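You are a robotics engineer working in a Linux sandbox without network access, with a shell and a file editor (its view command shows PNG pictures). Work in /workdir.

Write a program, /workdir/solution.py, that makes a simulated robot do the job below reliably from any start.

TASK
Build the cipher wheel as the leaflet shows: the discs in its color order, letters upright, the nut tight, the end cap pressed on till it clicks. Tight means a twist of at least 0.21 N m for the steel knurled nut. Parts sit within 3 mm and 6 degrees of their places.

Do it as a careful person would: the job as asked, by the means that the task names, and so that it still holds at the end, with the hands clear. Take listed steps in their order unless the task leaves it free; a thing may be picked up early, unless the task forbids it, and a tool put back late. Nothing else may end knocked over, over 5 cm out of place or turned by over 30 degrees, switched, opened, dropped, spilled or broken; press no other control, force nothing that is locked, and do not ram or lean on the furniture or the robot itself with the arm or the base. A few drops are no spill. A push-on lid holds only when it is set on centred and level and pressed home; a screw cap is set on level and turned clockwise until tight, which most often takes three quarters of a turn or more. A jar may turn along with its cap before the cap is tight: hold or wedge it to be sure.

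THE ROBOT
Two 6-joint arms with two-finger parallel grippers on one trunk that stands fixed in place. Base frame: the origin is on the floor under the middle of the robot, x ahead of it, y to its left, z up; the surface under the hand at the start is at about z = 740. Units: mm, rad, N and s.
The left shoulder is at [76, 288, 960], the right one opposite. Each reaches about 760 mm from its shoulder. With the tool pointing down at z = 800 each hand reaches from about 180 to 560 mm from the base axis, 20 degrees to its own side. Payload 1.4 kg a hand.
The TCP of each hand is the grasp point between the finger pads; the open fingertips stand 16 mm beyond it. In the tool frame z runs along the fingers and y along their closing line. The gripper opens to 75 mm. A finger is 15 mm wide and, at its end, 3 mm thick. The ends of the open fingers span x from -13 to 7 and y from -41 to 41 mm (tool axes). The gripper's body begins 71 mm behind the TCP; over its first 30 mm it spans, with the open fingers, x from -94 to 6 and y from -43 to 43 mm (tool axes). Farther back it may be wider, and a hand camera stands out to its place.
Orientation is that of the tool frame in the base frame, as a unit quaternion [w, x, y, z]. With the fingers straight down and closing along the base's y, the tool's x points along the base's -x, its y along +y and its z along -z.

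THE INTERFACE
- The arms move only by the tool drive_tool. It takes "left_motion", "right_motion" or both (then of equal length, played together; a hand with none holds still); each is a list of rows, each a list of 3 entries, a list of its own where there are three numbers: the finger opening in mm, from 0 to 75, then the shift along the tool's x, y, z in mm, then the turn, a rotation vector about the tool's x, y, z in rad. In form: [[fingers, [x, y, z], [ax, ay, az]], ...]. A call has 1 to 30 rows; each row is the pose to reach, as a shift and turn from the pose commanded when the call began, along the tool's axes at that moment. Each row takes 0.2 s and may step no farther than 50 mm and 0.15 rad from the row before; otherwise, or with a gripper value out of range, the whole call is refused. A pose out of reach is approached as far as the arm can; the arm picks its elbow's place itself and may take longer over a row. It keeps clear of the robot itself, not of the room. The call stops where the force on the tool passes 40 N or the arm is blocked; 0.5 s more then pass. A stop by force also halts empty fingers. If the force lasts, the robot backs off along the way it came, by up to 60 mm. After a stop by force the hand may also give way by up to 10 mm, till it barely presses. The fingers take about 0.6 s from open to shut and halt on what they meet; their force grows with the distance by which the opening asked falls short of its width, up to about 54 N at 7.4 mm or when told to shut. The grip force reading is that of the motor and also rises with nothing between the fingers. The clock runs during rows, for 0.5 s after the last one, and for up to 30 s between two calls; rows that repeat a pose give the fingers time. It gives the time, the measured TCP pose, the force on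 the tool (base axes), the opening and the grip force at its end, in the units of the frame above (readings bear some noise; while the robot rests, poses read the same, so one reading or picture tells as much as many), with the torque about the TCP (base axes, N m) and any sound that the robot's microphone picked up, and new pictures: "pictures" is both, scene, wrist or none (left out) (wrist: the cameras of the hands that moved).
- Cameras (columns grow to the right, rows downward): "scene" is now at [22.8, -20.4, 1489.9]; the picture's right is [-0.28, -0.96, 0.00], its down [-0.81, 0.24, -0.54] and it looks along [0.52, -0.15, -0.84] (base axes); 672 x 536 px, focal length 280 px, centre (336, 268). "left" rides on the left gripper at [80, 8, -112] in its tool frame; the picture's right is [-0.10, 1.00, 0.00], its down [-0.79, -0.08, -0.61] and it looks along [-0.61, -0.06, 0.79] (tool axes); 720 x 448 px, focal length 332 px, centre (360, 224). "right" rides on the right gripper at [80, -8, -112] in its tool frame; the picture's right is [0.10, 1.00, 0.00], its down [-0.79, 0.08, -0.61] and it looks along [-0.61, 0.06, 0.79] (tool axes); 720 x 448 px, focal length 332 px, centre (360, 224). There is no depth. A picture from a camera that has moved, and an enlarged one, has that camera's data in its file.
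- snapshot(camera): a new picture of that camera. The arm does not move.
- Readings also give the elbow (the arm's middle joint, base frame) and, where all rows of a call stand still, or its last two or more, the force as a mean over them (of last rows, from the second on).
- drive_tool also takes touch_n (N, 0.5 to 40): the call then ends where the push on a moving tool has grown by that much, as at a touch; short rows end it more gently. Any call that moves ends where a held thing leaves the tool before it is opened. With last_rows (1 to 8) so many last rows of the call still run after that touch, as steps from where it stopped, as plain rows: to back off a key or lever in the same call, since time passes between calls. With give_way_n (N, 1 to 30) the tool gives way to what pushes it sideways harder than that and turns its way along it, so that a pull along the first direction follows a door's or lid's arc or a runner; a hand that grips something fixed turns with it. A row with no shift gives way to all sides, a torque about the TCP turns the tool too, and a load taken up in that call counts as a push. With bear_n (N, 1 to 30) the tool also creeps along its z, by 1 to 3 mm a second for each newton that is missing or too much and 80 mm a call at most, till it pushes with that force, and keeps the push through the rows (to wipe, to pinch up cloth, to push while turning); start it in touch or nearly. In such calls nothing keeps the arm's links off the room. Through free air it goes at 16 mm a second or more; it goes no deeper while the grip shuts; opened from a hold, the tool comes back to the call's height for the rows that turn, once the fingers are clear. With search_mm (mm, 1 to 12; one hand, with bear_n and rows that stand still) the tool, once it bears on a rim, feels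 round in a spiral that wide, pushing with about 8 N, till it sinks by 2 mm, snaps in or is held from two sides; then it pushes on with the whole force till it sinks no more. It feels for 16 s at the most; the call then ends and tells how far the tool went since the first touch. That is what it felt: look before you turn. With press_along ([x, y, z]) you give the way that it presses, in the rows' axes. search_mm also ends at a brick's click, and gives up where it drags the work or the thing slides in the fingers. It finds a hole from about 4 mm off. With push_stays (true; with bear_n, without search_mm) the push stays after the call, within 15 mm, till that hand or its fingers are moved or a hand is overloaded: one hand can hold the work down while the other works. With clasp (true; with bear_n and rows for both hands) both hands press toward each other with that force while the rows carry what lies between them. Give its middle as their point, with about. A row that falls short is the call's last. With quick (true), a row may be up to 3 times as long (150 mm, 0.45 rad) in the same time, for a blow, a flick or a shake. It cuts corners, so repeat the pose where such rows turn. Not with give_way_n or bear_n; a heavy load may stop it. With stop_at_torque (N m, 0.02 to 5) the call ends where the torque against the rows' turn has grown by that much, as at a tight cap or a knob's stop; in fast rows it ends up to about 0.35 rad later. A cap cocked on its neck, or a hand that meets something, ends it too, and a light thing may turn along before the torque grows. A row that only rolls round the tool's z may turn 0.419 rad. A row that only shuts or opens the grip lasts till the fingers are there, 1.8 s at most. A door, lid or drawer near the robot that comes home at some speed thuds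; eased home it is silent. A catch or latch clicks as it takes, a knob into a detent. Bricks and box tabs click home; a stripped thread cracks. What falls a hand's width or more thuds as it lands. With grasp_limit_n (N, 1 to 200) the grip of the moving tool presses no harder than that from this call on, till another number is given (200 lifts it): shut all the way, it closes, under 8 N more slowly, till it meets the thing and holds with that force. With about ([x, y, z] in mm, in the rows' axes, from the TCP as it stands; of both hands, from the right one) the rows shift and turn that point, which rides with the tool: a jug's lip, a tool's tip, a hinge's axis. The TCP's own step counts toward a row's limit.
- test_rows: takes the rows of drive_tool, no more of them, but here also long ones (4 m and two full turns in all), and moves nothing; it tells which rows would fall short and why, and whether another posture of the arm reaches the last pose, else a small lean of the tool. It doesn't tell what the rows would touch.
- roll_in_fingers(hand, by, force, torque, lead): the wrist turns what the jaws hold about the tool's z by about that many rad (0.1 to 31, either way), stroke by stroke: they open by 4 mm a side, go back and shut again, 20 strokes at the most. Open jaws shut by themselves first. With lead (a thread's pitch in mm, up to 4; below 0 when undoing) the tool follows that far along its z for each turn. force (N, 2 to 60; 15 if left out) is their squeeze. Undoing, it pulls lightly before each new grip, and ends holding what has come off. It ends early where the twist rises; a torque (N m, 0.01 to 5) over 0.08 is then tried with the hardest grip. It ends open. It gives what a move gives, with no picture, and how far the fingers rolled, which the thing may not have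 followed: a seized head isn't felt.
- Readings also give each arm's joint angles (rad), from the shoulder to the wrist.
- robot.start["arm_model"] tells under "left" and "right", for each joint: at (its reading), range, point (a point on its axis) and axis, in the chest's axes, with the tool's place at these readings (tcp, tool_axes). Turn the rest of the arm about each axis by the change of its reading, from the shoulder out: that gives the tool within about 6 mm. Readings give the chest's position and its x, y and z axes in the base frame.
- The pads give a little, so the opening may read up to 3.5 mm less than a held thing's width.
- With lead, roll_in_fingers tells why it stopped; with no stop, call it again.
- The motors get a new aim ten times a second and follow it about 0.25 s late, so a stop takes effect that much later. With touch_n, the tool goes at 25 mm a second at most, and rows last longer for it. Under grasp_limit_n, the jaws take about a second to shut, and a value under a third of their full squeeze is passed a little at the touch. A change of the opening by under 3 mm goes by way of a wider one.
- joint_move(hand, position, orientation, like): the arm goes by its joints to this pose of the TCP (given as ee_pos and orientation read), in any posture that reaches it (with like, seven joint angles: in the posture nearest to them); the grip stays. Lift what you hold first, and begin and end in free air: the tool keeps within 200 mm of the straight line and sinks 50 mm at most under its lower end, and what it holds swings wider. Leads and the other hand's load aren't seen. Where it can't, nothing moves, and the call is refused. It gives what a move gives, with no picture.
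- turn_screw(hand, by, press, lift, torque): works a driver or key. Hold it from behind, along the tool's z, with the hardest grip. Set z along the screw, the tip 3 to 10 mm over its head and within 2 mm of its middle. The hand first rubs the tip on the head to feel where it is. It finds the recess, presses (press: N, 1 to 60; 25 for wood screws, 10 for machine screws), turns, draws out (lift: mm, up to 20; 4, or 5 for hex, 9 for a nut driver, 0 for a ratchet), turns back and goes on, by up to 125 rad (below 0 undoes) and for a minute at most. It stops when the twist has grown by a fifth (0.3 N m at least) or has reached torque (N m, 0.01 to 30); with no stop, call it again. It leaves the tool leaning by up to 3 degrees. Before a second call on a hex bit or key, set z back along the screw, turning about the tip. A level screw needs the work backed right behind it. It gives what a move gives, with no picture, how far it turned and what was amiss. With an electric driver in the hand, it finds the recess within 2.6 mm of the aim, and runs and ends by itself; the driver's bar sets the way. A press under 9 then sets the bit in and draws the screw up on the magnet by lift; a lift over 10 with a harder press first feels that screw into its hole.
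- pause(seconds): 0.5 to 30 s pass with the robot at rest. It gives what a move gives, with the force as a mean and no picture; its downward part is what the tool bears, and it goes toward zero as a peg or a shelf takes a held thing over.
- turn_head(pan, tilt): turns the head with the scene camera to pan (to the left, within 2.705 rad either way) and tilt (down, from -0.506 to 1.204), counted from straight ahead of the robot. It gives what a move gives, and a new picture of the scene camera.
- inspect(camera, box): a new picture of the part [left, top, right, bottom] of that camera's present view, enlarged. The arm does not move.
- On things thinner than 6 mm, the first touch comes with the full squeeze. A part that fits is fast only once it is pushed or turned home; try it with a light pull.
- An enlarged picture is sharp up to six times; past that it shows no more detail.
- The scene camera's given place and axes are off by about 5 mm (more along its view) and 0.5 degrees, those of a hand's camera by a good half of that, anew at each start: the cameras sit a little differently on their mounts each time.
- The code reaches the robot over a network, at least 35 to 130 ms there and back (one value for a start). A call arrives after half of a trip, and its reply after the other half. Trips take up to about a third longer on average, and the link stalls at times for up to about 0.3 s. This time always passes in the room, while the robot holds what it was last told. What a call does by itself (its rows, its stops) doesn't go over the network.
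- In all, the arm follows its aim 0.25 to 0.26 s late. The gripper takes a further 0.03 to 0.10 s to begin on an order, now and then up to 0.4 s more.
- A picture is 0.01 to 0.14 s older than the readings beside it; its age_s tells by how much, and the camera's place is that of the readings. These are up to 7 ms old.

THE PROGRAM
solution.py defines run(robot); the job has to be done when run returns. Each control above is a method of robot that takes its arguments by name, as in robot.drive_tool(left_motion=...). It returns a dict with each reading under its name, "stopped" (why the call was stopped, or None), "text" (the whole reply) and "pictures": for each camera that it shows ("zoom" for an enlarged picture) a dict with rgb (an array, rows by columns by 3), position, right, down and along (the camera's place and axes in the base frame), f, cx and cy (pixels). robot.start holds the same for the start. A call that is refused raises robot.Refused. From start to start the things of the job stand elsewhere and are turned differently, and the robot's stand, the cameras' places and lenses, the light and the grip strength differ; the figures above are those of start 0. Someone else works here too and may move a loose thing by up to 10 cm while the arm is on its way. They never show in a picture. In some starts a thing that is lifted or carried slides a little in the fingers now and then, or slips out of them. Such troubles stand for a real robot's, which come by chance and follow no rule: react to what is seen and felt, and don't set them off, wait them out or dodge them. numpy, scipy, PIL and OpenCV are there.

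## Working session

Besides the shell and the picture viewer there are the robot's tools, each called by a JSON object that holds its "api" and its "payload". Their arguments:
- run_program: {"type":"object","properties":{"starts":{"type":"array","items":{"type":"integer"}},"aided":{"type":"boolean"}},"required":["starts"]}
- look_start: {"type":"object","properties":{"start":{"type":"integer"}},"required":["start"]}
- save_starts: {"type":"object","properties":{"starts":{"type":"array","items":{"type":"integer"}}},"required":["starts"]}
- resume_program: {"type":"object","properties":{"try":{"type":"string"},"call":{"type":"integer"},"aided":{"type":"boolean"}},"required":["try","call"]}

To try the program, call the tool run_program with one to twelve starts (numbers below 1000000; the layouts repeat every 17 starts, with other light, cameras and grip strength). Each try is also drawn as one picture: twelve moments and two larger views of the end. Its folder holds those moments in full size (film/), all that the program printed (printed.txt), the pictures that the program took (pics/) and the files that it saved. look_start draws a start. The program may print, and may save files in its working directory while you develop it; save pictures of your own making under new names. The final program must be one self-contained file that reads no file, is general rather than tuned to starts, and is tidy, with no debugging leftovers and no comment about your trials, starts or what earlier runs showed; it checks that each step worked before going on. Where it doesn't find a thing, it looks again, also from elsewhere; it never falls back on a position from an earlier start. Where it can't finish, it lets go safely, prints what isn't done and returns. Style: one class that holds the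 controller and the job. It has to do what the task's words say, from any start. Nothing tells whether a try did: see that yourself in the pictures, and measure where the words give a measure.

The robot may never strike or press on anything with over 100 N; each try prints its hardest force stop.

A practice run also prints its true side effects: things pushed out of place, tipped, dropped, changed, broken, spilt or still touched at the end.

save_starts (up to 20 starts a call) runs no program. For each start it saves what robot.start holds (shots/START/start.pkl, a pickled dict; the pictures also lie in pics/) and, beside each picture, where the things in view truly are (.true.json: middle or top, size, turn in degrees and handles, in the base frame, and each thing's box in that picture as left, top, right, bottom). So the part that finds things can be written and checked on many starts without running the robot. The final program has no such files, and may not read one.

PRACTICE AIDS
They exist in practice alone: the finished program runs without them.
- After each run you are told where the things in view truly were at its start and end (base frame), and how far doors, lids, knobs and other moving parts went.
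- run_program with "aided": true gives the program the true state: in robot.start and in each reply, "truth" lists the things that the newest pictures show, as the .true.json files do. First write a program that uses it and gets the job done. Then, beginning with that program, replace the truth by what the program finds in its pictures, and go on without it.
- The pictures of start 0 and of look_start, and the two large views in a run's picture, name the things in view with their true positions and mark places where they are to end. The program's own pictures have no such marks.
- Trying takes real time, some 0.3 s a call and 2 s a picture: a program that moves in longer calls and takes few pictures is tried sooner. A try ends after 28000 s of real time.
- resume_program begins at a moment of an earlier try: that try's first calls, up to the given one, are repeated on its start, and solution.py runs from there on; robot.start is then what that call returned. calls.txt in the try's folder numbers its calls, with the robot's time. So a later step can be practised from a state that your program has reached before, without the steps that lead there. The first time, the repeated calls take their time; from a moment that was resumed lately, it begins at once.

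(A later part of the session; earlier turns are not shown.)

```bash
cd /workdir && sed -n 1,420p src/e_job.py
```

```text
# ---------------------------------------------------------------- the job

TILTS = np.arange(-30, 41, 5) * DEGREE
STROKE_TILTS = np.arange(0, 31, 5) * DEGREE
TURNS = np.arange(-180, 180, 10) * DEGREE
# Where a part is tried, in turn, around the place at which it seems to go in.
OFFSETS = np.vstack([np.zeros((2, 3)), circle(0, 0, 3, np.array([0, 3, 1, 4, 2, 5]) * math.pi / 3)])
# The match at which a thing counts as seen, and as plainly seen.
SURE, PLAIN = 0.22, 0.33
TRIES = 5


def make_thing(name, solids, width=0.0, opening=0.0, tip=0.0, seat=0.0, **more):
    """A thing of the job. It is grasped with the fingertips at the height tip, where it is width wide.

    On the foot it belongs at x. Its underside meets the foot at the height entry, is let go at lowest,
    after it has been lowered by fall, and ends at seat.
    """
    usual = {"place": None, "last_place": None, "misses": [], "slot": None, "x": 0.0, "entry": AXLE_TOP, "lowest": seat, "rise": 44,
             "tilt": 26 * DEGREE}
    thing = SimpleNamespace(name=name, solids=solids, width=width, opening=opening, tip=tip, seat=seat, **usual | more)
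    thing.fall = thing.entry + HOVER - thing.lowest
    return thing


def first_good(plans):
    """The first of the plans that costs little, or else the cheapest; None if there is none."""
    tried = []
    for plan in filter(None, plans):
        tried.append(plan)
        if plan.cost < 6:
            break
    return min(tried, key=lambda plan: plan.cost, default=None)


class CipherWheelBuilder:
    def __init__(self, robot):
        self.robot, self.state, self.random = robot, robot.start, np.random.default_rng(0)
        self.arms = [SimpleNamespace(name=name, side=side, lean=np.eye(3), shift=np.zeros(3), camera=None,
                                     opening=75.0, held=None, grip=None, grasp=None, parked=False)
                     for name, side in SIDE.items()]
        self.foot = make_thing("foot", foot_solids(), 7.8, 50, 85, rise=20)
        self.holder = make_thing("post holder", [])
        self.discs = [make_thing(f"{colour} disc", [DISC._replace(colour=colour)], 47, 66, 2.5, seat,
                                 lowest=max(seat, DISC_RELEASE))
                      for colour, seat in zip(DISC_ORDER, PLATE_TOP + DISC_HEIGHT * np.arange(len(DISC_ORDER)))]
        self.posts = [make_thing(f"{name} post", list(POST), 13, 30, 83, POST_SEAT, entry=PLATE_TOP, tilt=31 * DEGREE,
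                                 slot=sign * HOLDER_SPAN, x=sign * POST_SPAN)
                      for name, sign in (("first", 1), ("second", -1))]
        self.bridge = make_thing("bridge", [BRIDGE], 23, 45, 2, BRIDGE_SEAT)
        self.nut = make_thing("nut", [NUT], 28, 52, 3, THREAD_TOP)
        self.cap = make_thing("end cap", [CAP], 14.4, 40, 5, CAP_SEAT)
        self.built, self.nut_height, self.heard, self.setbacks = [], THREAD_TOP, "", 0
        self.clutter, self.table, self.surveyed, self.calibrated = np.zeros((0, 3)), None, False, False
        self.update_models()

    # ---- the map

    def update_models(self):
        self.holder.solids = holder_solids([post.slot for post in self.posts if post.slot])
        self.foot.solids = foot_solids([disc.solids[0].colour for disc in self.discs if disc in self.built],
                                       [post.x for post in self.posts if post in self.built], self.bridge in self.built,
                                       self.nut_height if self.nut in self.built else None, self.cap in self.built)

    def loose_things(self):
        """The things that stand on the table by themselves, the larger ones first."""
        things = [self.foot, self.holder, self.bridge, *self.discs, self.nut, self.cap]
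        return [thing for thing in things if thing not in self.built and all(arm.held is not thing for arm in self.arms)]

    def slot_place(self, slot):
        return frame(to_world(self.holder.place, [slot, 0, HOLDER.high - TENON]), axes=self.holder.place.axes)

    def place_of(self, part):
        return self.slot_place(part.slot) if part.slot else part.place

    def seat_of(self, part, height):
        return frame(to_world(self.foot.place, [part.x, 0, height]), axes=self.foot.place.axes)

    def obstacles(self, without=None):
        points = np.vstack([self.clutter] + [to_world(thing.place, surface_points(thing.solids))
                                             for thing in self.loose_things() if thing.place])
        if without is None or self.place_of(without) is None:
            return points
        local = to_local(self.place_of(without), points)
        return points[np.all([solid_distance(solid, local) > 1 for solid in without.solids], axis=0)]

    def vacant(self, origins, thing):
        """Those origins at which the thing would not overlap another one."""
        for other in self.loose_things():
            if other is not thing and other.place:
                distance = solid_distance(other.solids[0], to_local(other.place, origins))
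                origins = origins[distance > thing.solids[0].size[-1] - 8]
        return origins

    def set_place(self, thing, seen, earlier):
        """Stands the thing on the map's table; of two like ends, the same one stays in front."""
        yaw = yaw_of(seen)
        if earlier:
            yaw = yaw_of(earlier) + wrapped(yaw - yaw_of(earlier), math.pi)
        thing.place = frame([*seen.origin[:2], TABLE], yaw)

    # ---- moving

    def tool(self, arm):
        w, x, y, z = self.state[arm.name + "_orientation"]
        return frame(self.state[arm.name + "_ee_pos"] + arm.shift,
                     axes=arm.lean @ Rotation.from_quat([x, y, z, w]).as_matrix())

    def pose(self, arm):
        return pose_of(arm, self.tool(arm))

    def gap(self, arm):
        return self.state[arm.name + "_finger_gap"]

    def tip_height(self, arm):
        return to_world(self.tool(arm), FINGERTIPS)[:, 2].min() - TABLE

    def held_place(self, arm):
        tool = self.tool(arm)
        return frame(to_world(tool, arm.grip.origin), axes=tool.axes @ arm.grip.axes)

    def drive(self, arm, rows, look=False, **options):
        """Plays the rows (opening, shift, turn) and returns why they were stopped, if they were."""
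        rows = [[float(opening), list(map(float, shift)), list(map(float, turn))] for opening, shift, turn in rows]
        self.state = self.robot.drive_tool(**{arm.name + "_motion": rows}, pictures="wrist" if look else "none", **options)
        self.heard += str(self.state.get("heard") or "")
        arm.opening, arm.parked = rows[-1][0], False
        if arm.held and self.gap(arm) < arm.held.width - 4:
            lost, arm.held = arm.held, None
            raise RuntimeError(f"the {lost.name} has slipped out of the fingers")
        return self.state["stopped"]

    def move(self, arm, *corners, opening=None, then=None, speed=40, look=False, **options):
        """Goes through the poses at that opening; then is the opening to end with."""
        opening = arm.opening if opening is None else opening
        start = self.pose(arm)
        poses = eased(np.array([start, *corners]), speed)
        for first in range(0, len(poses), 18):
            chunk, axes = poses[first:first + 18], axes_of(start)
            turns = Rotation.from_matrix(axes.T @ axes_of(chunk)).as_rotvec()
            rows = [(opening, shift, turn) for shift, turn in zip((chunk - start)[:, :3] @ arm.lean.T @ axes, turns)]
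            last = first + 18 >= len(poses)
            if last and (look or then is not None):
                rows.append((opening if then is None else then, *rows[-1][1:]))
            stopped = self.drive(arm, rows, look and last, **options)
            if stopped:
                raise RuntimeError(f"the {arm.name} arm was stopped on its way ({stopped})")
            start = chunk[-1]
            if np.linalg.norm(self.tool(arm).origin - start[:3]) > (55 if arm.held is self.foot else 25):
                raise RuntimeError(f"the {arm.name} arm does not get where it is sent")

    def travel(self, arm, goal, opening=None, look=True):
        for other in self.arms:
            if other is not arm:
                self.park(other)
        self.go_round(arm, goal, opening, look)

    def go_round(self, arm, goal, opening, look):
        vias = plan_route(arm, self.pose(arm), goal, self.obstacles(), self.random)
        self.move(arm, *vias, goal, opening=opening, look=look)

    def park(self, arm):
        """Takes the hand to its side, out of the head's view; with no map yet, close by the shoulder."""
        if arm.parked:
            return
        corners = [np.r_[shoulder_of(arm) + [radius * math.cos(yaw), radius * math.sin(yaw), -10], yaw, 0, 0]
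                   for radius, yaw in zip([170] * 4, np.linspace(bearing_of(arm, self.tool(arm).origin),
                                                                 arm.side * 55 * DEGREE, 4))]
        if self.table is None:
            self.move(arm, *corners)
        else:
            self.go_round(arm, corners[-1], None, False)
        arm.parked = True

    def feel_down(self, arm, depth, force, look=False):
        """Lowers the tool by depth at the most, and tells whether it has touched something."""
        down = self.tool(arm).axes.T @ arm.lean @ -UP
        steps = np.linspace(0, depth, min(30, math.ceil(max(depth, 1) / 5)) + 1)[1:]
        return bool(self.drive(arm, [(arm.opening, down * step, np.zeros(3)) for step in steps], look, touch_n=force))

    def set_fingers(self, arm, opening, look=False, **options):
        self.drive(arm, [(opening, np.zeros(3), np.zeros(3))], look, **options)

    # ---- looking

    def survey(self):
        """Finds the loose things and the clutter around them with the head camera."""
        for arm in self.arms:
            self.park(arm)
        pan = 0.0 if self.table is None or self.foot.place else self.random.uniform(-0.3, 0.3)
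        self.state = self.robot.turn_head(pan=pan, tilt=1.08)
        wide = make_view(self.state["pictures"]["scene"])
        bare = table_mask(wide)
        self.table = table_outline(wide, bare)
        origins = grid(np.arange(180, 720, 3), spread(540, 3), [TABLE])
        origins = origins[depth_inside(self.table, origins) > -5]
        views = [self.zoom(wide, origins[abs(origins[:, 1] - y) < 150]) for y in (260, -170)]
        earlier = [(thing, thing.place) for thing in self.loose_things()]
        for thing, _ in earlier:
            thing.place = None
        for thing, place in earlier:
            found = [seen for view in views for seen in search_table(view, thing.solids, self.vacant(origins, thing))]
            if place:
                found.append(SimpleNamespace(origin=place.origin, axes=place.axes, match=PLAIN))
            for seen in found:
                doubts = sum(np.linalg.norm((seen.origin - miss)[:2]) < 20 for miss in thing.misses)
                seen.match *= 0.6 ** (doubts + bool(place and np.linalg.norm(seen.origin - place.origin) > 130))
            best = max(found, key=lambda seen: seen.match, default=None)
            if best and best.match > SURE:
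                self.set_place(thing, best, place)
                paint_solids(bare, wide, thing.solids, thing.place, 1, 3)
                for view in views:
                    paint_solids(view.clear, view, thing.solids, best, 0, 1)
        self.clutter = clutter_points(wide, bare, self.table)

    def zoom(self, wide, points, factor=3.2):
        """An enlarged picture of that stretch of the table; the dark floor would spoil its exposure."""
        size, pixels = np.array(wide.clear.shape[::-1]), project(wide, points)
        half = size / factor / 2
        middle = np.clip([pixels[:, 0].mean(), pixels[:, 1].max() + 6 - half[1]], half, size - half)
        box = [int(value) for value in np.r_[middle - half, middle + half]]
        return make_view(self.robot.inspect(camera="scene", box=box)["pictures"]["zoom"])

    def hand_view(self, arm, doubt=0.7):
        """The hand camera's picture, set right for the arm's errors, with the hand and its load marked as hidden.

        It also measures how the load sits in the fingers.
        """
        view, tool = self.plain_hand_view(arm)
        if arm.held:
            hide_hand(view, tool, self.gap(arm) / 2, front_only=True)
            view.screens = [(thing.solids, thing.place) for thing in (self.foot, self.holder) if thing.place]
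            guess = frame(to_world(tool, arm.grasp.origin), axes=tool.axes @ arm.grasp.axes)
            seen = (fit_held_post if arm.held in self.posts else fit_held)(view, tool, arm.held.solids, guess, doubt)
            arm.grip, view.screens = frame(to_local(tool, seen.origin), axes=tool.axes.T @ seen.axes), []
            if seen.slid:
                arm.grasp = arm.grip
            paint_solids(view.clear, view, arm.held.solids, seen, 0, 2)
        hide_hand(view, tool, self.gap(arm) / 2)
        return view

    def plain_hand_view(self, arm):
        pictures = self.state["pictures"]
        if arm.name not in pictures:
            pictures.update(self.robot.snapshot(camera=arm.name)["pictures"])
        view, tool = make_view(pictures[arm.name]), self.tool(arm)
        if arm.camera:
            view.origin, view.axes = to_world(tool, arm.camera.origin), tool.axes @ arm.camera.axes
        return view, tool

    def sight(self, arm, thing, reach, lean=None):
        """Measures a standing thing with the hand camera, looking wider if it has been moved. Returns the view."""
        view = self.hand_view(arm)
        lean = lean or (1.5 if thing is self.foot else 0.7) * DEGREE
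        rise = max(4, min(10, 0.4 * thing.solids[0].size[0])) if reach > 10 else 4
        seen = locate(view, thing.solids, thing.place, reach, rise, lean)
        outlined = thing is self.foot and seen.quality > 0.6
        if seen.match < PLAIN and not outlined:
            origins = self.vacant(thing.place.origin + grid(spread(135, 3), spread(135, 3), [0]), thing)
            for start in search_table(view, thing.solids, origins, 2):
                self.set_place(start, start, thing.place)
                elsewhere = locate(view, thing.solids, start.place, 6, rise, lean)
                if elsewhere.match > max(seen.match, PLAIN):
                    seen = elsewhere
        if seen.match < SURE and not outlined:
            thing.misses.append(thing.place.origin)
            raise RuntimeError(f"the {thing.name} is not where it was seen")
        self.level(arm, view, seen, turned(np.cross(seen.axes[:, 2], UP)) if thing is self.foot else np.eye(3))
        self.set_place(thing, seen, thing.place)
        thing.misses.clear()
        return view

    def glance(self, arm, thing, rise):
        """Measures a thing once more from close by, unless it is hidden or in deep shade there."""
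        view = self.hand_view(arm)
        seen = locate(view, thing.solids, thing.place, 5, rise, 0.7 * DEGREE)
        if seen.match > PLAIN:
            self.level(arm, view, seen, np.eye(3))
            self.set_place(thing, seen, thing.place)

    def level(self, arm, view, seen, turn):
        """Corrects the arm's lean by turn, and its height so that what it has seen stands on the table."""
        pivot = self.tool(arm).origin
        rise = (TABLE - (pivot + turn @ (seen.origin - pivot))[2]) * UP
        for place in (view, seen):
            place.origin, place.axes = pivot + turn @ (place.origin - pivot) + rise, turn @ place.axes
        arm.lean, arm.shift = turn @ arm.lean, arm.shift + rise

    def viewpoint(self, arm, point, unrest=0.0):
        """A pose from which the hand camera sees the point; unrest varies the choice."""
        poses = holding_poses(point + 160 * UP, bearing_of(arm, point) + spread(60, 10) * DEGREE, TILTS[TILTS >= 0])
        poses[:, :2] -= (50 + 200 * poses[:, 4:5]) * np.c_[np.cos(poses[:, 3]), np.sin(poses[:, 3])]
        costs = holding_costs(arm, poses, -15, 75, self.obstacles()) + np.minimum(viewing_costs(poses, point), 20)
        return poses[np.argmin(costs + unrest * self.random.random(len(costs)))]

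    def look_at(self, point, unrest=0.0):
        """Takes the nearer hand's camera to where it sees the point, and returns that arm."""
        arm = min(self.arms, key=lambda arm: radius_of(arm, point))
        self.travel(arm, self.viewpoint(arm, point, unrest), None if arm.held else 75)
        return arm

    def require(self, thing):
        """Searches the table with the hand cameras for a thing that the head has not found."""
        points = grid([300, 460], [-200, 0, 200, 360], [TABLE])
        if thing.last_place:
            points = points[np.argsort(np.linalg.norm(points - thing.last_place.origin, axis=1))]
        for point in points:
            if thing.place:
                return
            view = self.hand_view(self.look_at(point))
            origins = self.vacant(point + grid(spread(170, 3), spread(170, 3), [0]), thing)
            best = max(search_table(view, thing.solids, origins), key=lambda seen: seen.match, default=None)
            if best and best.match > 2 * SURE:
                self.set_place(thing, best, None)
        if not thing.place:
            raise RuntimeError(f"the {thing.name} is not to be seen")

    def confirm_seated(self, part, arm=None):
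        """Looks, from more than one side if need be, whether the part sits on the foot, and notes it if so."""
        self.built.append(part)
        self.update_models()
        solids, seated = moved(part.solids, part.seat, part.x), False
        try:
            for look in range(3):
                arm = arm if arm and not look else self.look_at(self.foot.place.origin + 60 * UP, 3 * look)
                view = self.sight(arm, self.foot, 14 if look else 8)
                view.screens = [(self.foot.solids, self.foot.place)]
                colour = shown_colour(view, solids[0], self.foot.place) if part in self.discs else 1
                seated = showing(view, solids, self.foot.place) * colour > SURE
                if seated:
                    break
        finally:
            if not seated:
                self.built.remove(part)
                self.update_models()
        return seated

    def measure_errors(self, arm):
        """Finds the camera's place by the fingertips, and returns the arm's lean and shift as judged by the foot."""
        for attempt in range(3):
            self.travel(arm, self.viewpoint(arm, self.foot.place.origin, 3 * attempt), 75)
            view, tool = self.plain_hand_view(arm)
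            tips = fit_fingertips(view, tool, self.gap(arm) / 2)
            if tips.quality < 0.5:
                continue
            arm.camera = frame(to_local(frame(tips.origin, axes=tool.axes), view.origin), axes=tool.axes.T @ view.axes)
            view = self.hand_view(arm)
            plate = locate(view, [PLATE], self.foot.place, 45, 16, 4 * DEGREE)
            seen = locate(view, self.foot.solids, plate, 8, 8, 3 * DEGREE)
            if seen.match > PLAIN:
                lean = self.foot.place.axes @ seen.axes.T
                return lean, self.foot.place.origin - tool.origin - lean @ (seen.origin - tool.origin)
        raise RuntimeError(f"the {arm.name} camera does not show the foot and the fingertips")

    def calibrate(self):
        """Brings both hands into line with the head's map. That counts only if the foot has stayed put meanwhile."""
        before = self.foot.place
        errors = [self.measure_errors(arm) for arm in self.arms]
        self.survey()
        corners = outline(PLATE, 0)[0]
        if not self.foot.place or abs(to_world(self.foot.place, corners) - to_world(before, corners)).max() > 5:
            raise RuntimeError("the foot has been moved")
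        for arm, (lean, shift) in zip(self.arms, errors):
            arm.lean, arm.shift = lean, shift
        self.calibrated = True

    # ---- choosing hand and pose

    def holds(self, arm, part, place, rise, opening):
        """The poses in which the arm could hold the part at that place, and their costs, by tilt and yaw."""
        yaws = yaw_of(place) + (np.array([0, math.pi]) if part is self.bridge else TURNS)
        bearing = bearing_of(arm, place.origin)
        poses = holding_poses(place.origin + part.tip * UP, bearing + wrapped(yaws - bearing), TILTS)
        costs = holding_costs(arm, poses, rise, opening, self.obstacles(part)) + self.unrest(len(poses))
        costs += viewing_costs(raised(poses, rise), place.origin + part.solids[0].high * UP)
        return poses.reshape(len(TILTS), -1, 6), costs.reshape(len(TILTS), -1)

    def unrest(self, count):
        """Random costs, so that a step is tried in another way after each setback."""
        return 1.5 * self.setbacks * (self.random.random(count) + self.random.random())

    def plan_transfer(self, part, target, rise, tilts=(-1, 1)):
        """The best arm to bring the part to the target, and its pose for taking it; None if there is none."""
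        best = SimpleNamespace(cost=np.inf)
        for arm in self.arms:
            take_poses, take = self.holds(arm, part, self.place_of(part), part.rise, part.opening)
            _, put = self.holds(arm, part, target, rise, part.width + 12)
            costs = take[:, :, None] + put[:, None, :] + 0.5 * arm.parked
            costs[(TILTS < tilts[0]) | (TILTS > tilts[1])] = np.inf
            if part is self.foot:
                costs[:, ~np.eye(len(TURNS), dtype=bool)] = np.inf
            tilt, yaw, _ = np.unravel_index(costs.argmin(), costs.shape)
            if costs.min() < best.cost:
                best = SimpleNamespace(cost=costs.min(), arm=arm, take=take_poses[tilt, yaw])
        return best if best.cost < np.inf else None

    def plan_assembly(self, part):
        return self.plan_transfer(part, self.seat_of(part, part.lowest), part.fall, (-11 * DEGREE, part.tilt))

    def free_places(self, part, carrier, site):
        """Free places for the part from where it can be taken to the foot's site, the best first."""
        spots = grid(np.arange(260, 560, 10), np.arange(-340, 440, 10), [TABLE])
        size, builder = np.hypot(*(part.solids[0].size + (0,))[:2]), min(self.arms, key=lambda a: radius_of(a, site.origin))
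        taken = np.vstack([self.obstacles(part), to_world(site, surface_points(self.foot.solids))])
        room = cKDTree(taken[:, :2]).query(spots[:, :2])[0] - size
        headroom = cKDTree(taken).query(spots + 130 * UP)[0]
        costs = 10 * (shortfall(room, 40) + shortfall(headroom, 90) + shortfall(depth_inside(self.table, spots) - size, 40))
        costs += np.maximum(radius_of(carrier, spots) - 490, 0) / 20 + np.maximum(radius_of(builder, spots) - 450, 0) / 20
        costs += np.linalg.norm(spots - (part.place or part.last_place).origin, axis=1) / 1000
        for _ in range(6):
            spot = spots[costs.argmin()]
            costs[np.linalg.norm(spots - spot, axis=1) < 40] = np.inf
            yield frame(spot, bearing_of(carrier, spot))

    def plan_site(self):
        """The place for the foot from which the arms reach it and the parts best, and the parts that are in its way."""
        here = self.foot.place
        sites = np.vstack([here.origin, grid(np.arange(280, 520, 10), spread(200, 10), [TABLE])])
```

```bash
cd /workdir && sed -n 421,820p src/e_job.py
```

```text
        radii = np.array([radius_of(arm, sites) for arm in self.arms])
        costs = np.linalg.norm(sites - here.origin, axis=1) / 150 + 2.0 * (np.arange(len(sites)) > 0)
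        costs += (np.maximum(radii - 470, 0) / 80).sum(0) + np.maximum(radii.min(0) - 460, 0) / 25 + 20 * (radii.min(0) > 505)
        plate = PLATE._replace(high=200)
        blocking = {}
        for thing in self.loose_things()[1:]:
            points = to_world(thing.place, surface_points(thing.solids[:1]))
            room = solid_distance(plate, (points - sites[:, None]) @ here.axes).min(1)
            direct = np.any([(radius < 520) & (radius_of(arm, thing.place.origin) < 575)
                             for arm, radius in zip(self.arms, radii)], axis=0)
            blocking[thing.name] = room < 14
            if thing is self.holder:
                costs[1:] += 100 * shortfall(room[1:], 40)
                costs += 20 * ~direct
            else:
                costs += 1.5 * (blocking[thing.name] | ~direct)
        fixed = self.clutter[self.clutter[:, 2] < TABLE + 20]
        room = cKDTree(fixed[:, :2]).query(sites[1:, :2])[0] - math.hypot(*PLATE.size)
        costs[1:] += 10 * shortfall(room, 20) + 100 * shortfall(depth_inside(self.table, sites[1:]), 90)
        best = costs.argmin()
        return frame(sites[best], axes=here.axes), [t for t in self.loose_things()[2:] if best and blocking[t.name][best]]

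    # ---- handling

    def take(self, part, planner):
        """Grasps and lifts the part as the planner says, planning anew if it lies elsewhere. Returns the arm."""
        for _ in range(4):
            plan = planner()
            if plan is None:
                return None
            arm, before = plan.arm, self.place_of(part)
            self.travel(arm, raised(plan.take, part.rise), part.opening)
            self.sight(arm, self.holder if part.slot else part, 18)
            if np.linalg.norm(self.place_of(part).origin - before.origin) < 15:
                self.grasp(arm, part, plan.take)
                return arm
        raise RuntimeError(f"the {part.name} does not stay in its place")

    def grasp_pose(self, part, planned):
        place, yaw = self.place_of(part), planned[3]
        if part is self.bridge:
            yaw += wrapped(yaw_of(place) - yaw, math.pi)
        return holding_poses(place.origin + part.tip * UP, [yaw], [planned[4]])[0]

    def check_grip(self, arm, part):
        if abs(self.gap(arm) - part.width) > 2.5:
            raise RuntimeError(f"the fingers have not closed on the {part.name}")

    def grasp(self, arm, part, planned):
        above = min(max(solid.high for solid in part.solids) - part.tip + 8, part.rise)
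        self.move(arm, raised(self.grasp_pose(part, planned), above))
        flat, standing = part.tip < 10, self.holder if part.slot else part
        level = 0 if flat else part.tip
        for force in (4, 8):
            touched = self.feel_down(arm, self.tip_height(arm) - level + 8 * flat, force, look=True)
            if self.tip_height(arm) > level + 6:
                self.glance(arm, standing, 10)
            if self.tip_height(arm) < level + 6:
                break
        else:
            raise RuntimeError(f"the fingers do not get down beside the {part.name}")
        if flat and touched:
            arm.shift = arm.shift - self.tip_height(arm) * UP
        self.glance(arm, standing, 0.5 if flat and touched else 3)
        step = self.grasp_pose(part, planned) - self.pose(arm)
        self.move(arm, self.pose(arm) + step * [1, 1, 1, 1, 0, 0] + np.r_[0, 0, flat, 0, 0, 0], then=0, grasp_limit_n=200)
        self.check_grip(arm, part)
        tool, place = self.tool(arm), self.place_of(part)
        arm.grip = arm.grasp = frame(to_local(tool, place.origin) * [1, 0, 1], axes=tool.axes.T @ place.axes)
        arm.held, part.last_slot, part.last_place, part.slot, part.place = part, part.slot, place, None, None
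        self.update_models()
        self.move(arm, raised(self.pose(arm), 42 if part is self.foot else 28), speed=15, look=True)
        if part is not self.foot:
            self.hand_view(arm, 1.6)
            arm.grasp = arm.grip

    def carrying_pose(self, arm, target, yaw):
        """The tool pose near that yaw which has the held part upright at the target."""
        turn = yaw + math.pi / 2 - math.atan2(arm.grip.axes[1, 1], arm.grip.axes[1, 0])
        if is_angular(arm.held.solids):
            turn += wrapped(yaw_of(target) - turn, math.pi)
        axes = turned(turn * UP) @ arm.grip.axes.T
        return pose_of(arm, frame(target.origin - axes @ arm.grip.origin, axes=axes))

    def plan_putting(self, arm, target, rise):
        """The best yaw of the tool for lowering the held part by rise to the target; None if it is out of reach."""
        now = self.pose(arm)[3]
        yaws = [now] if arm.held is self.foot else bearing_of(arm, target.origin) + TURNS
        poses = np.array([self.carrying_pose(arm, target, yaw) for yaw in yaws])
        costs = holding_costs(arm, poses, rise, arm.held.width + 12, self.obstacles()) + 0.1 * abs(poses[:, 3] - now)
        costs += np.minimum(viewing_costs(raised(poses, rise), target.origin), 20) + self.unrest(len(poses))
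        if arm.held in self.posts:
            behind_discs = np.cos(poses[:, 3] - yaw_of(self.foot.place)) * np.sign(arm.held.x) > 0.6
            costs += 2 * behind_discs
        if costs.min() == np.inf:
            return None
        return SimpleNamespace(cost=costs.min(), yaw=poses[costs.argmin(), 3], target=target)

    def release(self, arm, rise):
        part, arm.held = arm.held, None
        self.set_fingers(arm, part.width + (7 if part in self.posts else 16))
        self.move(arm, raised(self.pose(arm), rise), speed=25, look=True)

    def put_down(self, arm, targets):
        """Sets the held part down at the first of the targets that suits the arm."""
        part = arm.held
        plan = first_good(self.plan_putting(arm, target, 30) for target in targets)
        if plan is None:
            raise RuntimeError(f"there is no place to set the {part.name} down")
        target = plan.target
        self.travel(arm, raised(self.carrying_pose(arm, target, plan.yaw), 30), look=False)
        for force in (10, 14) if part is self.foot else (4, 8):
            self.feel_down(arm, self.held_place(arm).origin[2] - target.origin[2] + 14, force)
            if self.held_place(arm).origin[2] < target.origin[2] + 8:
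                break
        if part in self.posts:
            part.slot = part.last_slot
            self.update_models()
        else:
            self.set_place(part, self.held_place(arm), part.last_place)
        self.release(arm, 62 if part is self.foot else part.rise)
        self.sight(arm, self.holder if part.slot else part, 12)

    def put_aside(self, arm, site):
        """Sets the held part down where it is handy for the foot's site; a post goes back into its holder."""
        part = arm.held
        if part in self.posts:
            self.put_down(arm, [self.slot_place(part.last_slot)])
        else:
            self.put_down(arm, self.free_places(part, arm, site))

    def relay(self, part, site):
        """Moves a part to a free place that is handy for the foot's site."""
        def planner():
            carrier = min(self.arms, key=lambda arm: radius_of(arm, part.place.origin))
            return first_good(self.plan_transfer(part, target, part.rise) for target in self.free_places(part, carrier, site))

        arm = self.take(part, planner)
        if arm is None:
            raise RuntimeError(f"the {part.name} is out of reach")
        self.put_aside(arm, site)

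    def peek(self, arm, part, plan):
        """Takes the held part to the foot, but so far aside that the camera still sees the axle's tip."""
        above = raised(self.carrying_pose(arm, plan.target, plan.yaw), part.fall)
        ahead, left = turned(above[3] * UP).T[:2]
        hidden = part.solids[0].size[0] + 9 - HOVER * math.tan(above[4] + CAMERA_SLANT)
        aside = np.outer([1, 0.5, 0], ahead) * max(hidden, 0) * (part not in self.posts)
        if part is self.bridge:
            aside = np.outer([25, -25, 0], left)
        poses = above + np.pad(aside, ((0, 0), (0, 3)))
        self.travel(arm, poses[np.minimum(reach_margin(arm, poses), 3).argmax()])
        self.sight(arm, self.foot, 14)

    def line_up(self, arm, part, yaw, offset):
        """Brings the held part, by eye, just above where it goes in, or beside that by the offset."""
        for look in range(7):
            target, here = self.seat_of(part, part.entry + 6), self.pose(arm)
            target.origin += offset
            step = self.carrying_pose(arm, target, yaw) - here
            if abs(step[3:] * [is_angular(part.solids), 1, 1]).max() < (1.5 + 0.5 * look) * DEGREE:
                step = np.r_[target.origin - self.held_place(arm).origin, 0, 0, 0]
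                if -4 < step[2] < 2.5:
                    step[2] = 0
                    if look and np.linalg.norm(step) < 0.7 + 0.15 * look:
                        return
            self.move(arm, here + step, speed=20, look=True)
            self.sight(arm, self.foot, 6, lean=0.3 * DEGREE)

    def lower_in(self, arm, part):
        """Lowers the held part by feel, and tells whether it has gone in."""
        for force in (5, 9):
            height = self.held_place(arm).origin[2] - TABLE
            self.feel_down(arm, height - part.lowest + 6 * (part.lowest == part.seat), force)
            miss = self.held_place(arm).origin - self.seat_of(part, part.lowest).origin
            if miss[2] < 4:
                return np.hypot(*miss[:2]) < 12
        return False

    def depth_error(self, arm, part):
        """With the part resting where it should have gone in, its height is known.

        What the picture gets wrong in that height, it gets wrong along the line of sight. Returns the level share of it.
        """
        view = self.sight(arm, self.foot, 6, lean=0.3 * DEGREE)
        place = self.held_place(arm).origin
        ray, error = place - view.origin, place[2] - TABLE - part.entry
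        return ray * [1, 1, 0] * error / ray[2] * (abs(error) < 7)

    def press_cap(self, arm):
        for force in (14, 22, 30):
            if "snap" not in self.heard:
                self.feel_down(arm, force + 10, force)
        if "snap" not in self.heard:
            raise RuntimeError("the end cap does not click")

    # ---- the steps

    def get_ready(self):
        """Calibrates both hands and sets the foot where they reach it."""
        self.empty_hands()
        if not self.calibrated:
            self.calibrate()
        for thing in self.loose_things():
            self.require(thing)
        site, in_the_way = self.plan_site()
        for part in in_the_way:
            self.relay(part, site)
        if np.linalg.norm(site.origin - self.foot.place.origin) > 10:
            arm = self.take(self.foot, lambda: self.plan_transfer(self.foot, frame(site.origin, axes=self.foot.place.axes), 62))
            if arm is None:
                raise RuntimeError("the foot is out of reach")
            self.put_down(arm, [frame(site.origin, axes=self.foot.last_place.axes)])

    def fetch(self, part):
        """Returns the arm that holds the part, ready to take it to the foot."""
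        for arm in self.arms:
            if arm.held is part and self.plan_putting(arm, self.seat_of(part, part.lowest), part.fall):
                return arm
        self.empty_hands()
        self.require(self.holder if part.slot else part)
        if part in self.posts and not any(post in self.built for post in self.posts):
            self.order_posts()
        arm = self.take(part, lambda: self.plan_assembly(part))
        if arm is None and not part.slot:
            self.relay(part, self.foot.place)
            arm = self.take(part, lambda: self.plan_assembly(part))
        if arm is None:
            raise RuntimeError(f"no hand reaches both the {part.name} and the foot")
        return arm

    def add(self, part):
        lost = part.last_place and not (part.place or part.slot or any(arm.held for arm in self.arms))
        if lost and self.confirm_seated(part):
            return
        arm, self.heard = self.fetch(part), ""
        plan = self.plan_putting(arm, self.seat_of(part, part.lowest), part.fall)
        if plan is None:
            raise RuntimeError(f"the {arm.name} hand does not reach the foot with the {part.name}")
        self.peek(arm, part, plan)
        error = np.zeros(3)
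        for offset in OFFSETS:
            self.line_up(arm, part, plan.yaw, error + offset)
            if self.lower_in(arm, part):
                break
            error = self.depth_error(arm, part)
            self.move(arm, raised(self.pose(arm), TABLE + part.entry + 8 - self.held_place(arm).origin[2]), speed=15)
        else:
            raise RuntimeError(f"the {part.name} does not go on")
        if part is self.cap:
            self.press_cap(arm)
        self.release(arm, max(40, part.fall - 6))
        if not self.confirm_seated(part, arm):
            raise RuntimeError(f"the {part.name} is not seen in its place")

    def order_posts(self):
        """The first post is the nearer one in the holder and goes into the farther hole."""
        arm = min(self.arms, key=lambda arm: radius_of(arm, self.holder.place.origin))
        first, second = self.posts
        if first.slot and second.slot:
            if radius_of(arm, self.place_of(first).origin) > radius_of(arm, self.place_of(second).origin):
                first.slot, second.slot = second.slot, first.slot
        if radius_of(arm, self.seat_of(first, 0).origin) < radius_of(arm, self.seat_of(second, 0).origin):
            first.x, second.x = second.x, first.x

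    def stroke_poses(self, yaws, tilts):
        return holding_poses(self.foot.place.origin + (NUT_SEAT + 5) * UP, yaws, tilts, PAD * UP)

    def plan_strokes(self):
        """The arm, tilt and range of yaws that turn the nut fastest."""
        best = SimpleNamespace(time=np.inf)
        obstacles = self.obstacles(self.foot)
        for arm in self.arms:
            yaws = bearing_of(arm, self.foot.place.origin) + spread(100, 5) * DEGREE
            for tilt in STROKE_TILTS:
                poses = self.stroke_poses(yaws, [tilt])
                runs, count = ndimage.label((reach_margin(arm, poses) > 5) & (clearance(poses, obstacles, self.nut.opening) > 8))
                for run in range(1, count + 1):
                    span = yaws[runs == run]
                    time = 3.5 / (np.ptp(span) + 1e-3) + (2.8 if tilt else 1.0) + tilt + 0.1 * arm.parked
                    if time < best.time and np.ptp(span) > 0.5:
                        best = SimpleNamespace(time=time, arm=arm, tilt=tilt, first=span[-1], last=span[0])
        if best.time == np.inf:
            raise RuntimeError("no hand can turn the nut")
        return best

    def turn_about_axle(self, plan, angle, opening, **options):
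        axis = self.tool(plan.arm).axes.T @ UP if plan.tilt else -UP
        angles = np.linspace(0, angle, math.ceil(abs(angle) / (0.14 if plan.tilt else 0.26)) + 1)
        rows = [(opening, np.zeros(3), axis * turn) for turn in angles]
        return self.drive(plan.arm, rows, about=(PAD * UP).tolist(), **options)

    def open_round_nut(self, plan, yaw):
        """Opens the fingers, turns them back to the yaw and centres them on the nut."""
        self.turn_about_axle(plan, yaw - self.pose(plan.arm)[3], self.nut.opening, look=True)
        self.sight(plan.arm, self.foot, 6)
        self.move(plan.arm, self.stroke_poses([yaw], [plan.tilt])[0])

    def tighten(self):
        """Runs the nut down in strokes with a light grip, then twists it tight with a hard one."""
        plan = self.plan_strokes()
        arm = plan.arm
        poses = self.stroke_poses(np.linspace(plan.last, plan.first, 9), STROKE_TILTS)
        entry = poses[holding_costs(arm, poses, 30, self.nut.opening, self.obstacles(self.foot)).argmin()]
        self.travel(arm, raised(entry, 30), self.nut.opening)
        self.sight(arm, self.foot, 14)
        self.move(arm, self.stroke_poses([entry[3]], [entry[4]])[0], speed=15)
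        self.move(arm, self.stroke_poses([entry[3]], [plan.tilt])[0], speed=25)
        for _ in range(round(9 * 2 * math.pi / (plan.first - plan.last))):
            self.open_round_nut(plan, plan.first)
            stopped = self.turn_about_axle(plan, plan.last - plan.first, 0, grasp_limit_n=12, stop_at_torque=0.12)
            self.check_grip(arm, self.nut)
            descent = NUT_LEAD * (plan.first - self.pose(arm)[3]) / (2 * math.pi)
            self.nut_height = max(NUT_SEAT, self.nut_height - descent)
            self.update_models()
            if (stopped or self.nut_height == NUT_SEAT) and self.twist_tight(plan):
                break
        else:
            raise RuntimeError("the nut does not get tight")
        self.set_fingers(arm, self.nut.opening)
        self.move(arm, self.stroke_poses([self.pose(arm)[3]], [entry[4]])[0], speed=25)
        self.move(arm, raised(self.pose(arm), 30), speed=25, look=True)
        view = self.sight(arm, self.foot, 8)
        shown = max(np.arange(NUT_SEAT, THREAD_TOP + 1), key=lambda z: showing(view, moved([NUT], z), self.foot.place))
        if min(shown, self.nut_height) > NUT_SEAT + 2.5:
            raise RuntimeError("the nut sticks above the bridge")
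        self.nut_height = NUT_SEAT
        self.update_models()

    def twist_tight(self, plan):
        """Twists the nut in small steps, leaning on it so that the foot stays put. Tells whether it is tight."""
        arm, twists = plan.arm, []
        self.open_round_nut(plan, min(plan.first, plan.last + 2.2))
        self.set_fingers(arm, 0, grasp_limit_n=200)
        self.check_grip(arm, self.nut)
        self.move(arm, raised(self.pose(arm), -10), speed=10)
        while self.pose(arm)[3] > plan.last + 0.05 and len(twists) < 30:
            axis = self.tool(arm).axes.T @ UP
            self.drive(arm, [(0, np.zeros(3), -0.08 * axis)] * 3, about=(PAD * UP).tolist())
            twists.append(self.state[arm.name + "_moment"][2])
            if len(twists) >= 3 and np.median(twists[-3:]) > NUT_TWIST + WRIST_FRICTION + 0.08:
                tight = True
                break
        else:
            tight = False
        self.move(arm, raised(self.pose(arm), 10), speed=10)
        return tight

    def back_off(self):
        """Opens the empty hands a little and lifts the hands clear of what they were working on."""
        for arm in self.arms:
            if arm.held is self.foot:
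                self.put_down(arm, [self.foot.last_place])
            elif not arm.parked:
                if not arm.held:
                    self.set_fingers(arm, min(75, max(arm.opening, self.gap(arm) + 8)))
                self.move(arm, raised(self.pose(arm), 25), speed=15)

    def empty_hands(self):
        for arm in self.arms:
            if arm.held:
                self.put_aside(arm, self.foot.place)

    def withdraw(self):
        self.empty_hands()
        for arm in self.arms:
            self.park(arm)

    def attempt(self, title, action, tries):
        """Tries the action, with a fresh look at the table after each setback, and tells whether it is done."""
        for self.setbacks in range(tries):
            try:
                if not self.surveyed:
                    if self.table is not None:
                        self.back_off()
                    self.survey()
                    if not (self.foot.place or self.calibrated):
                        raise RuntimeError("the foot is not to be seen")
                    self.require(self.foot)
                    self.surveyed = True
                action()
                return True
            except (RuntimeError, self.robot.Refused) as trouble:
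                print(f"Trying to {title}: {trouble}.")
                self.surveyed = False
        return False

    def build(self):
        steps = [("set the foot within reach", self.get_ready)]
        steps += [(f"put on the {part.name}", partial(self.add, part))
                  for part in (*self.discs, *self.posts, self.bridge, self.nut)]
        steps += [("tighten the nut", self.tighten), ("press on the end cap", partial(self.add, self.cap))]
        while steps and self.attempt(*steps[0], TRIES):
            steps.pop(0)
        self.attempt("take the hands away", self.withdraw, 2)
        print("Not done: " + "; ".join(title for title, _ in steps) + "." if steps else "The cipher wheel is built.")


def run(robot):
    CipherWheelBuilder(robot).build()
```

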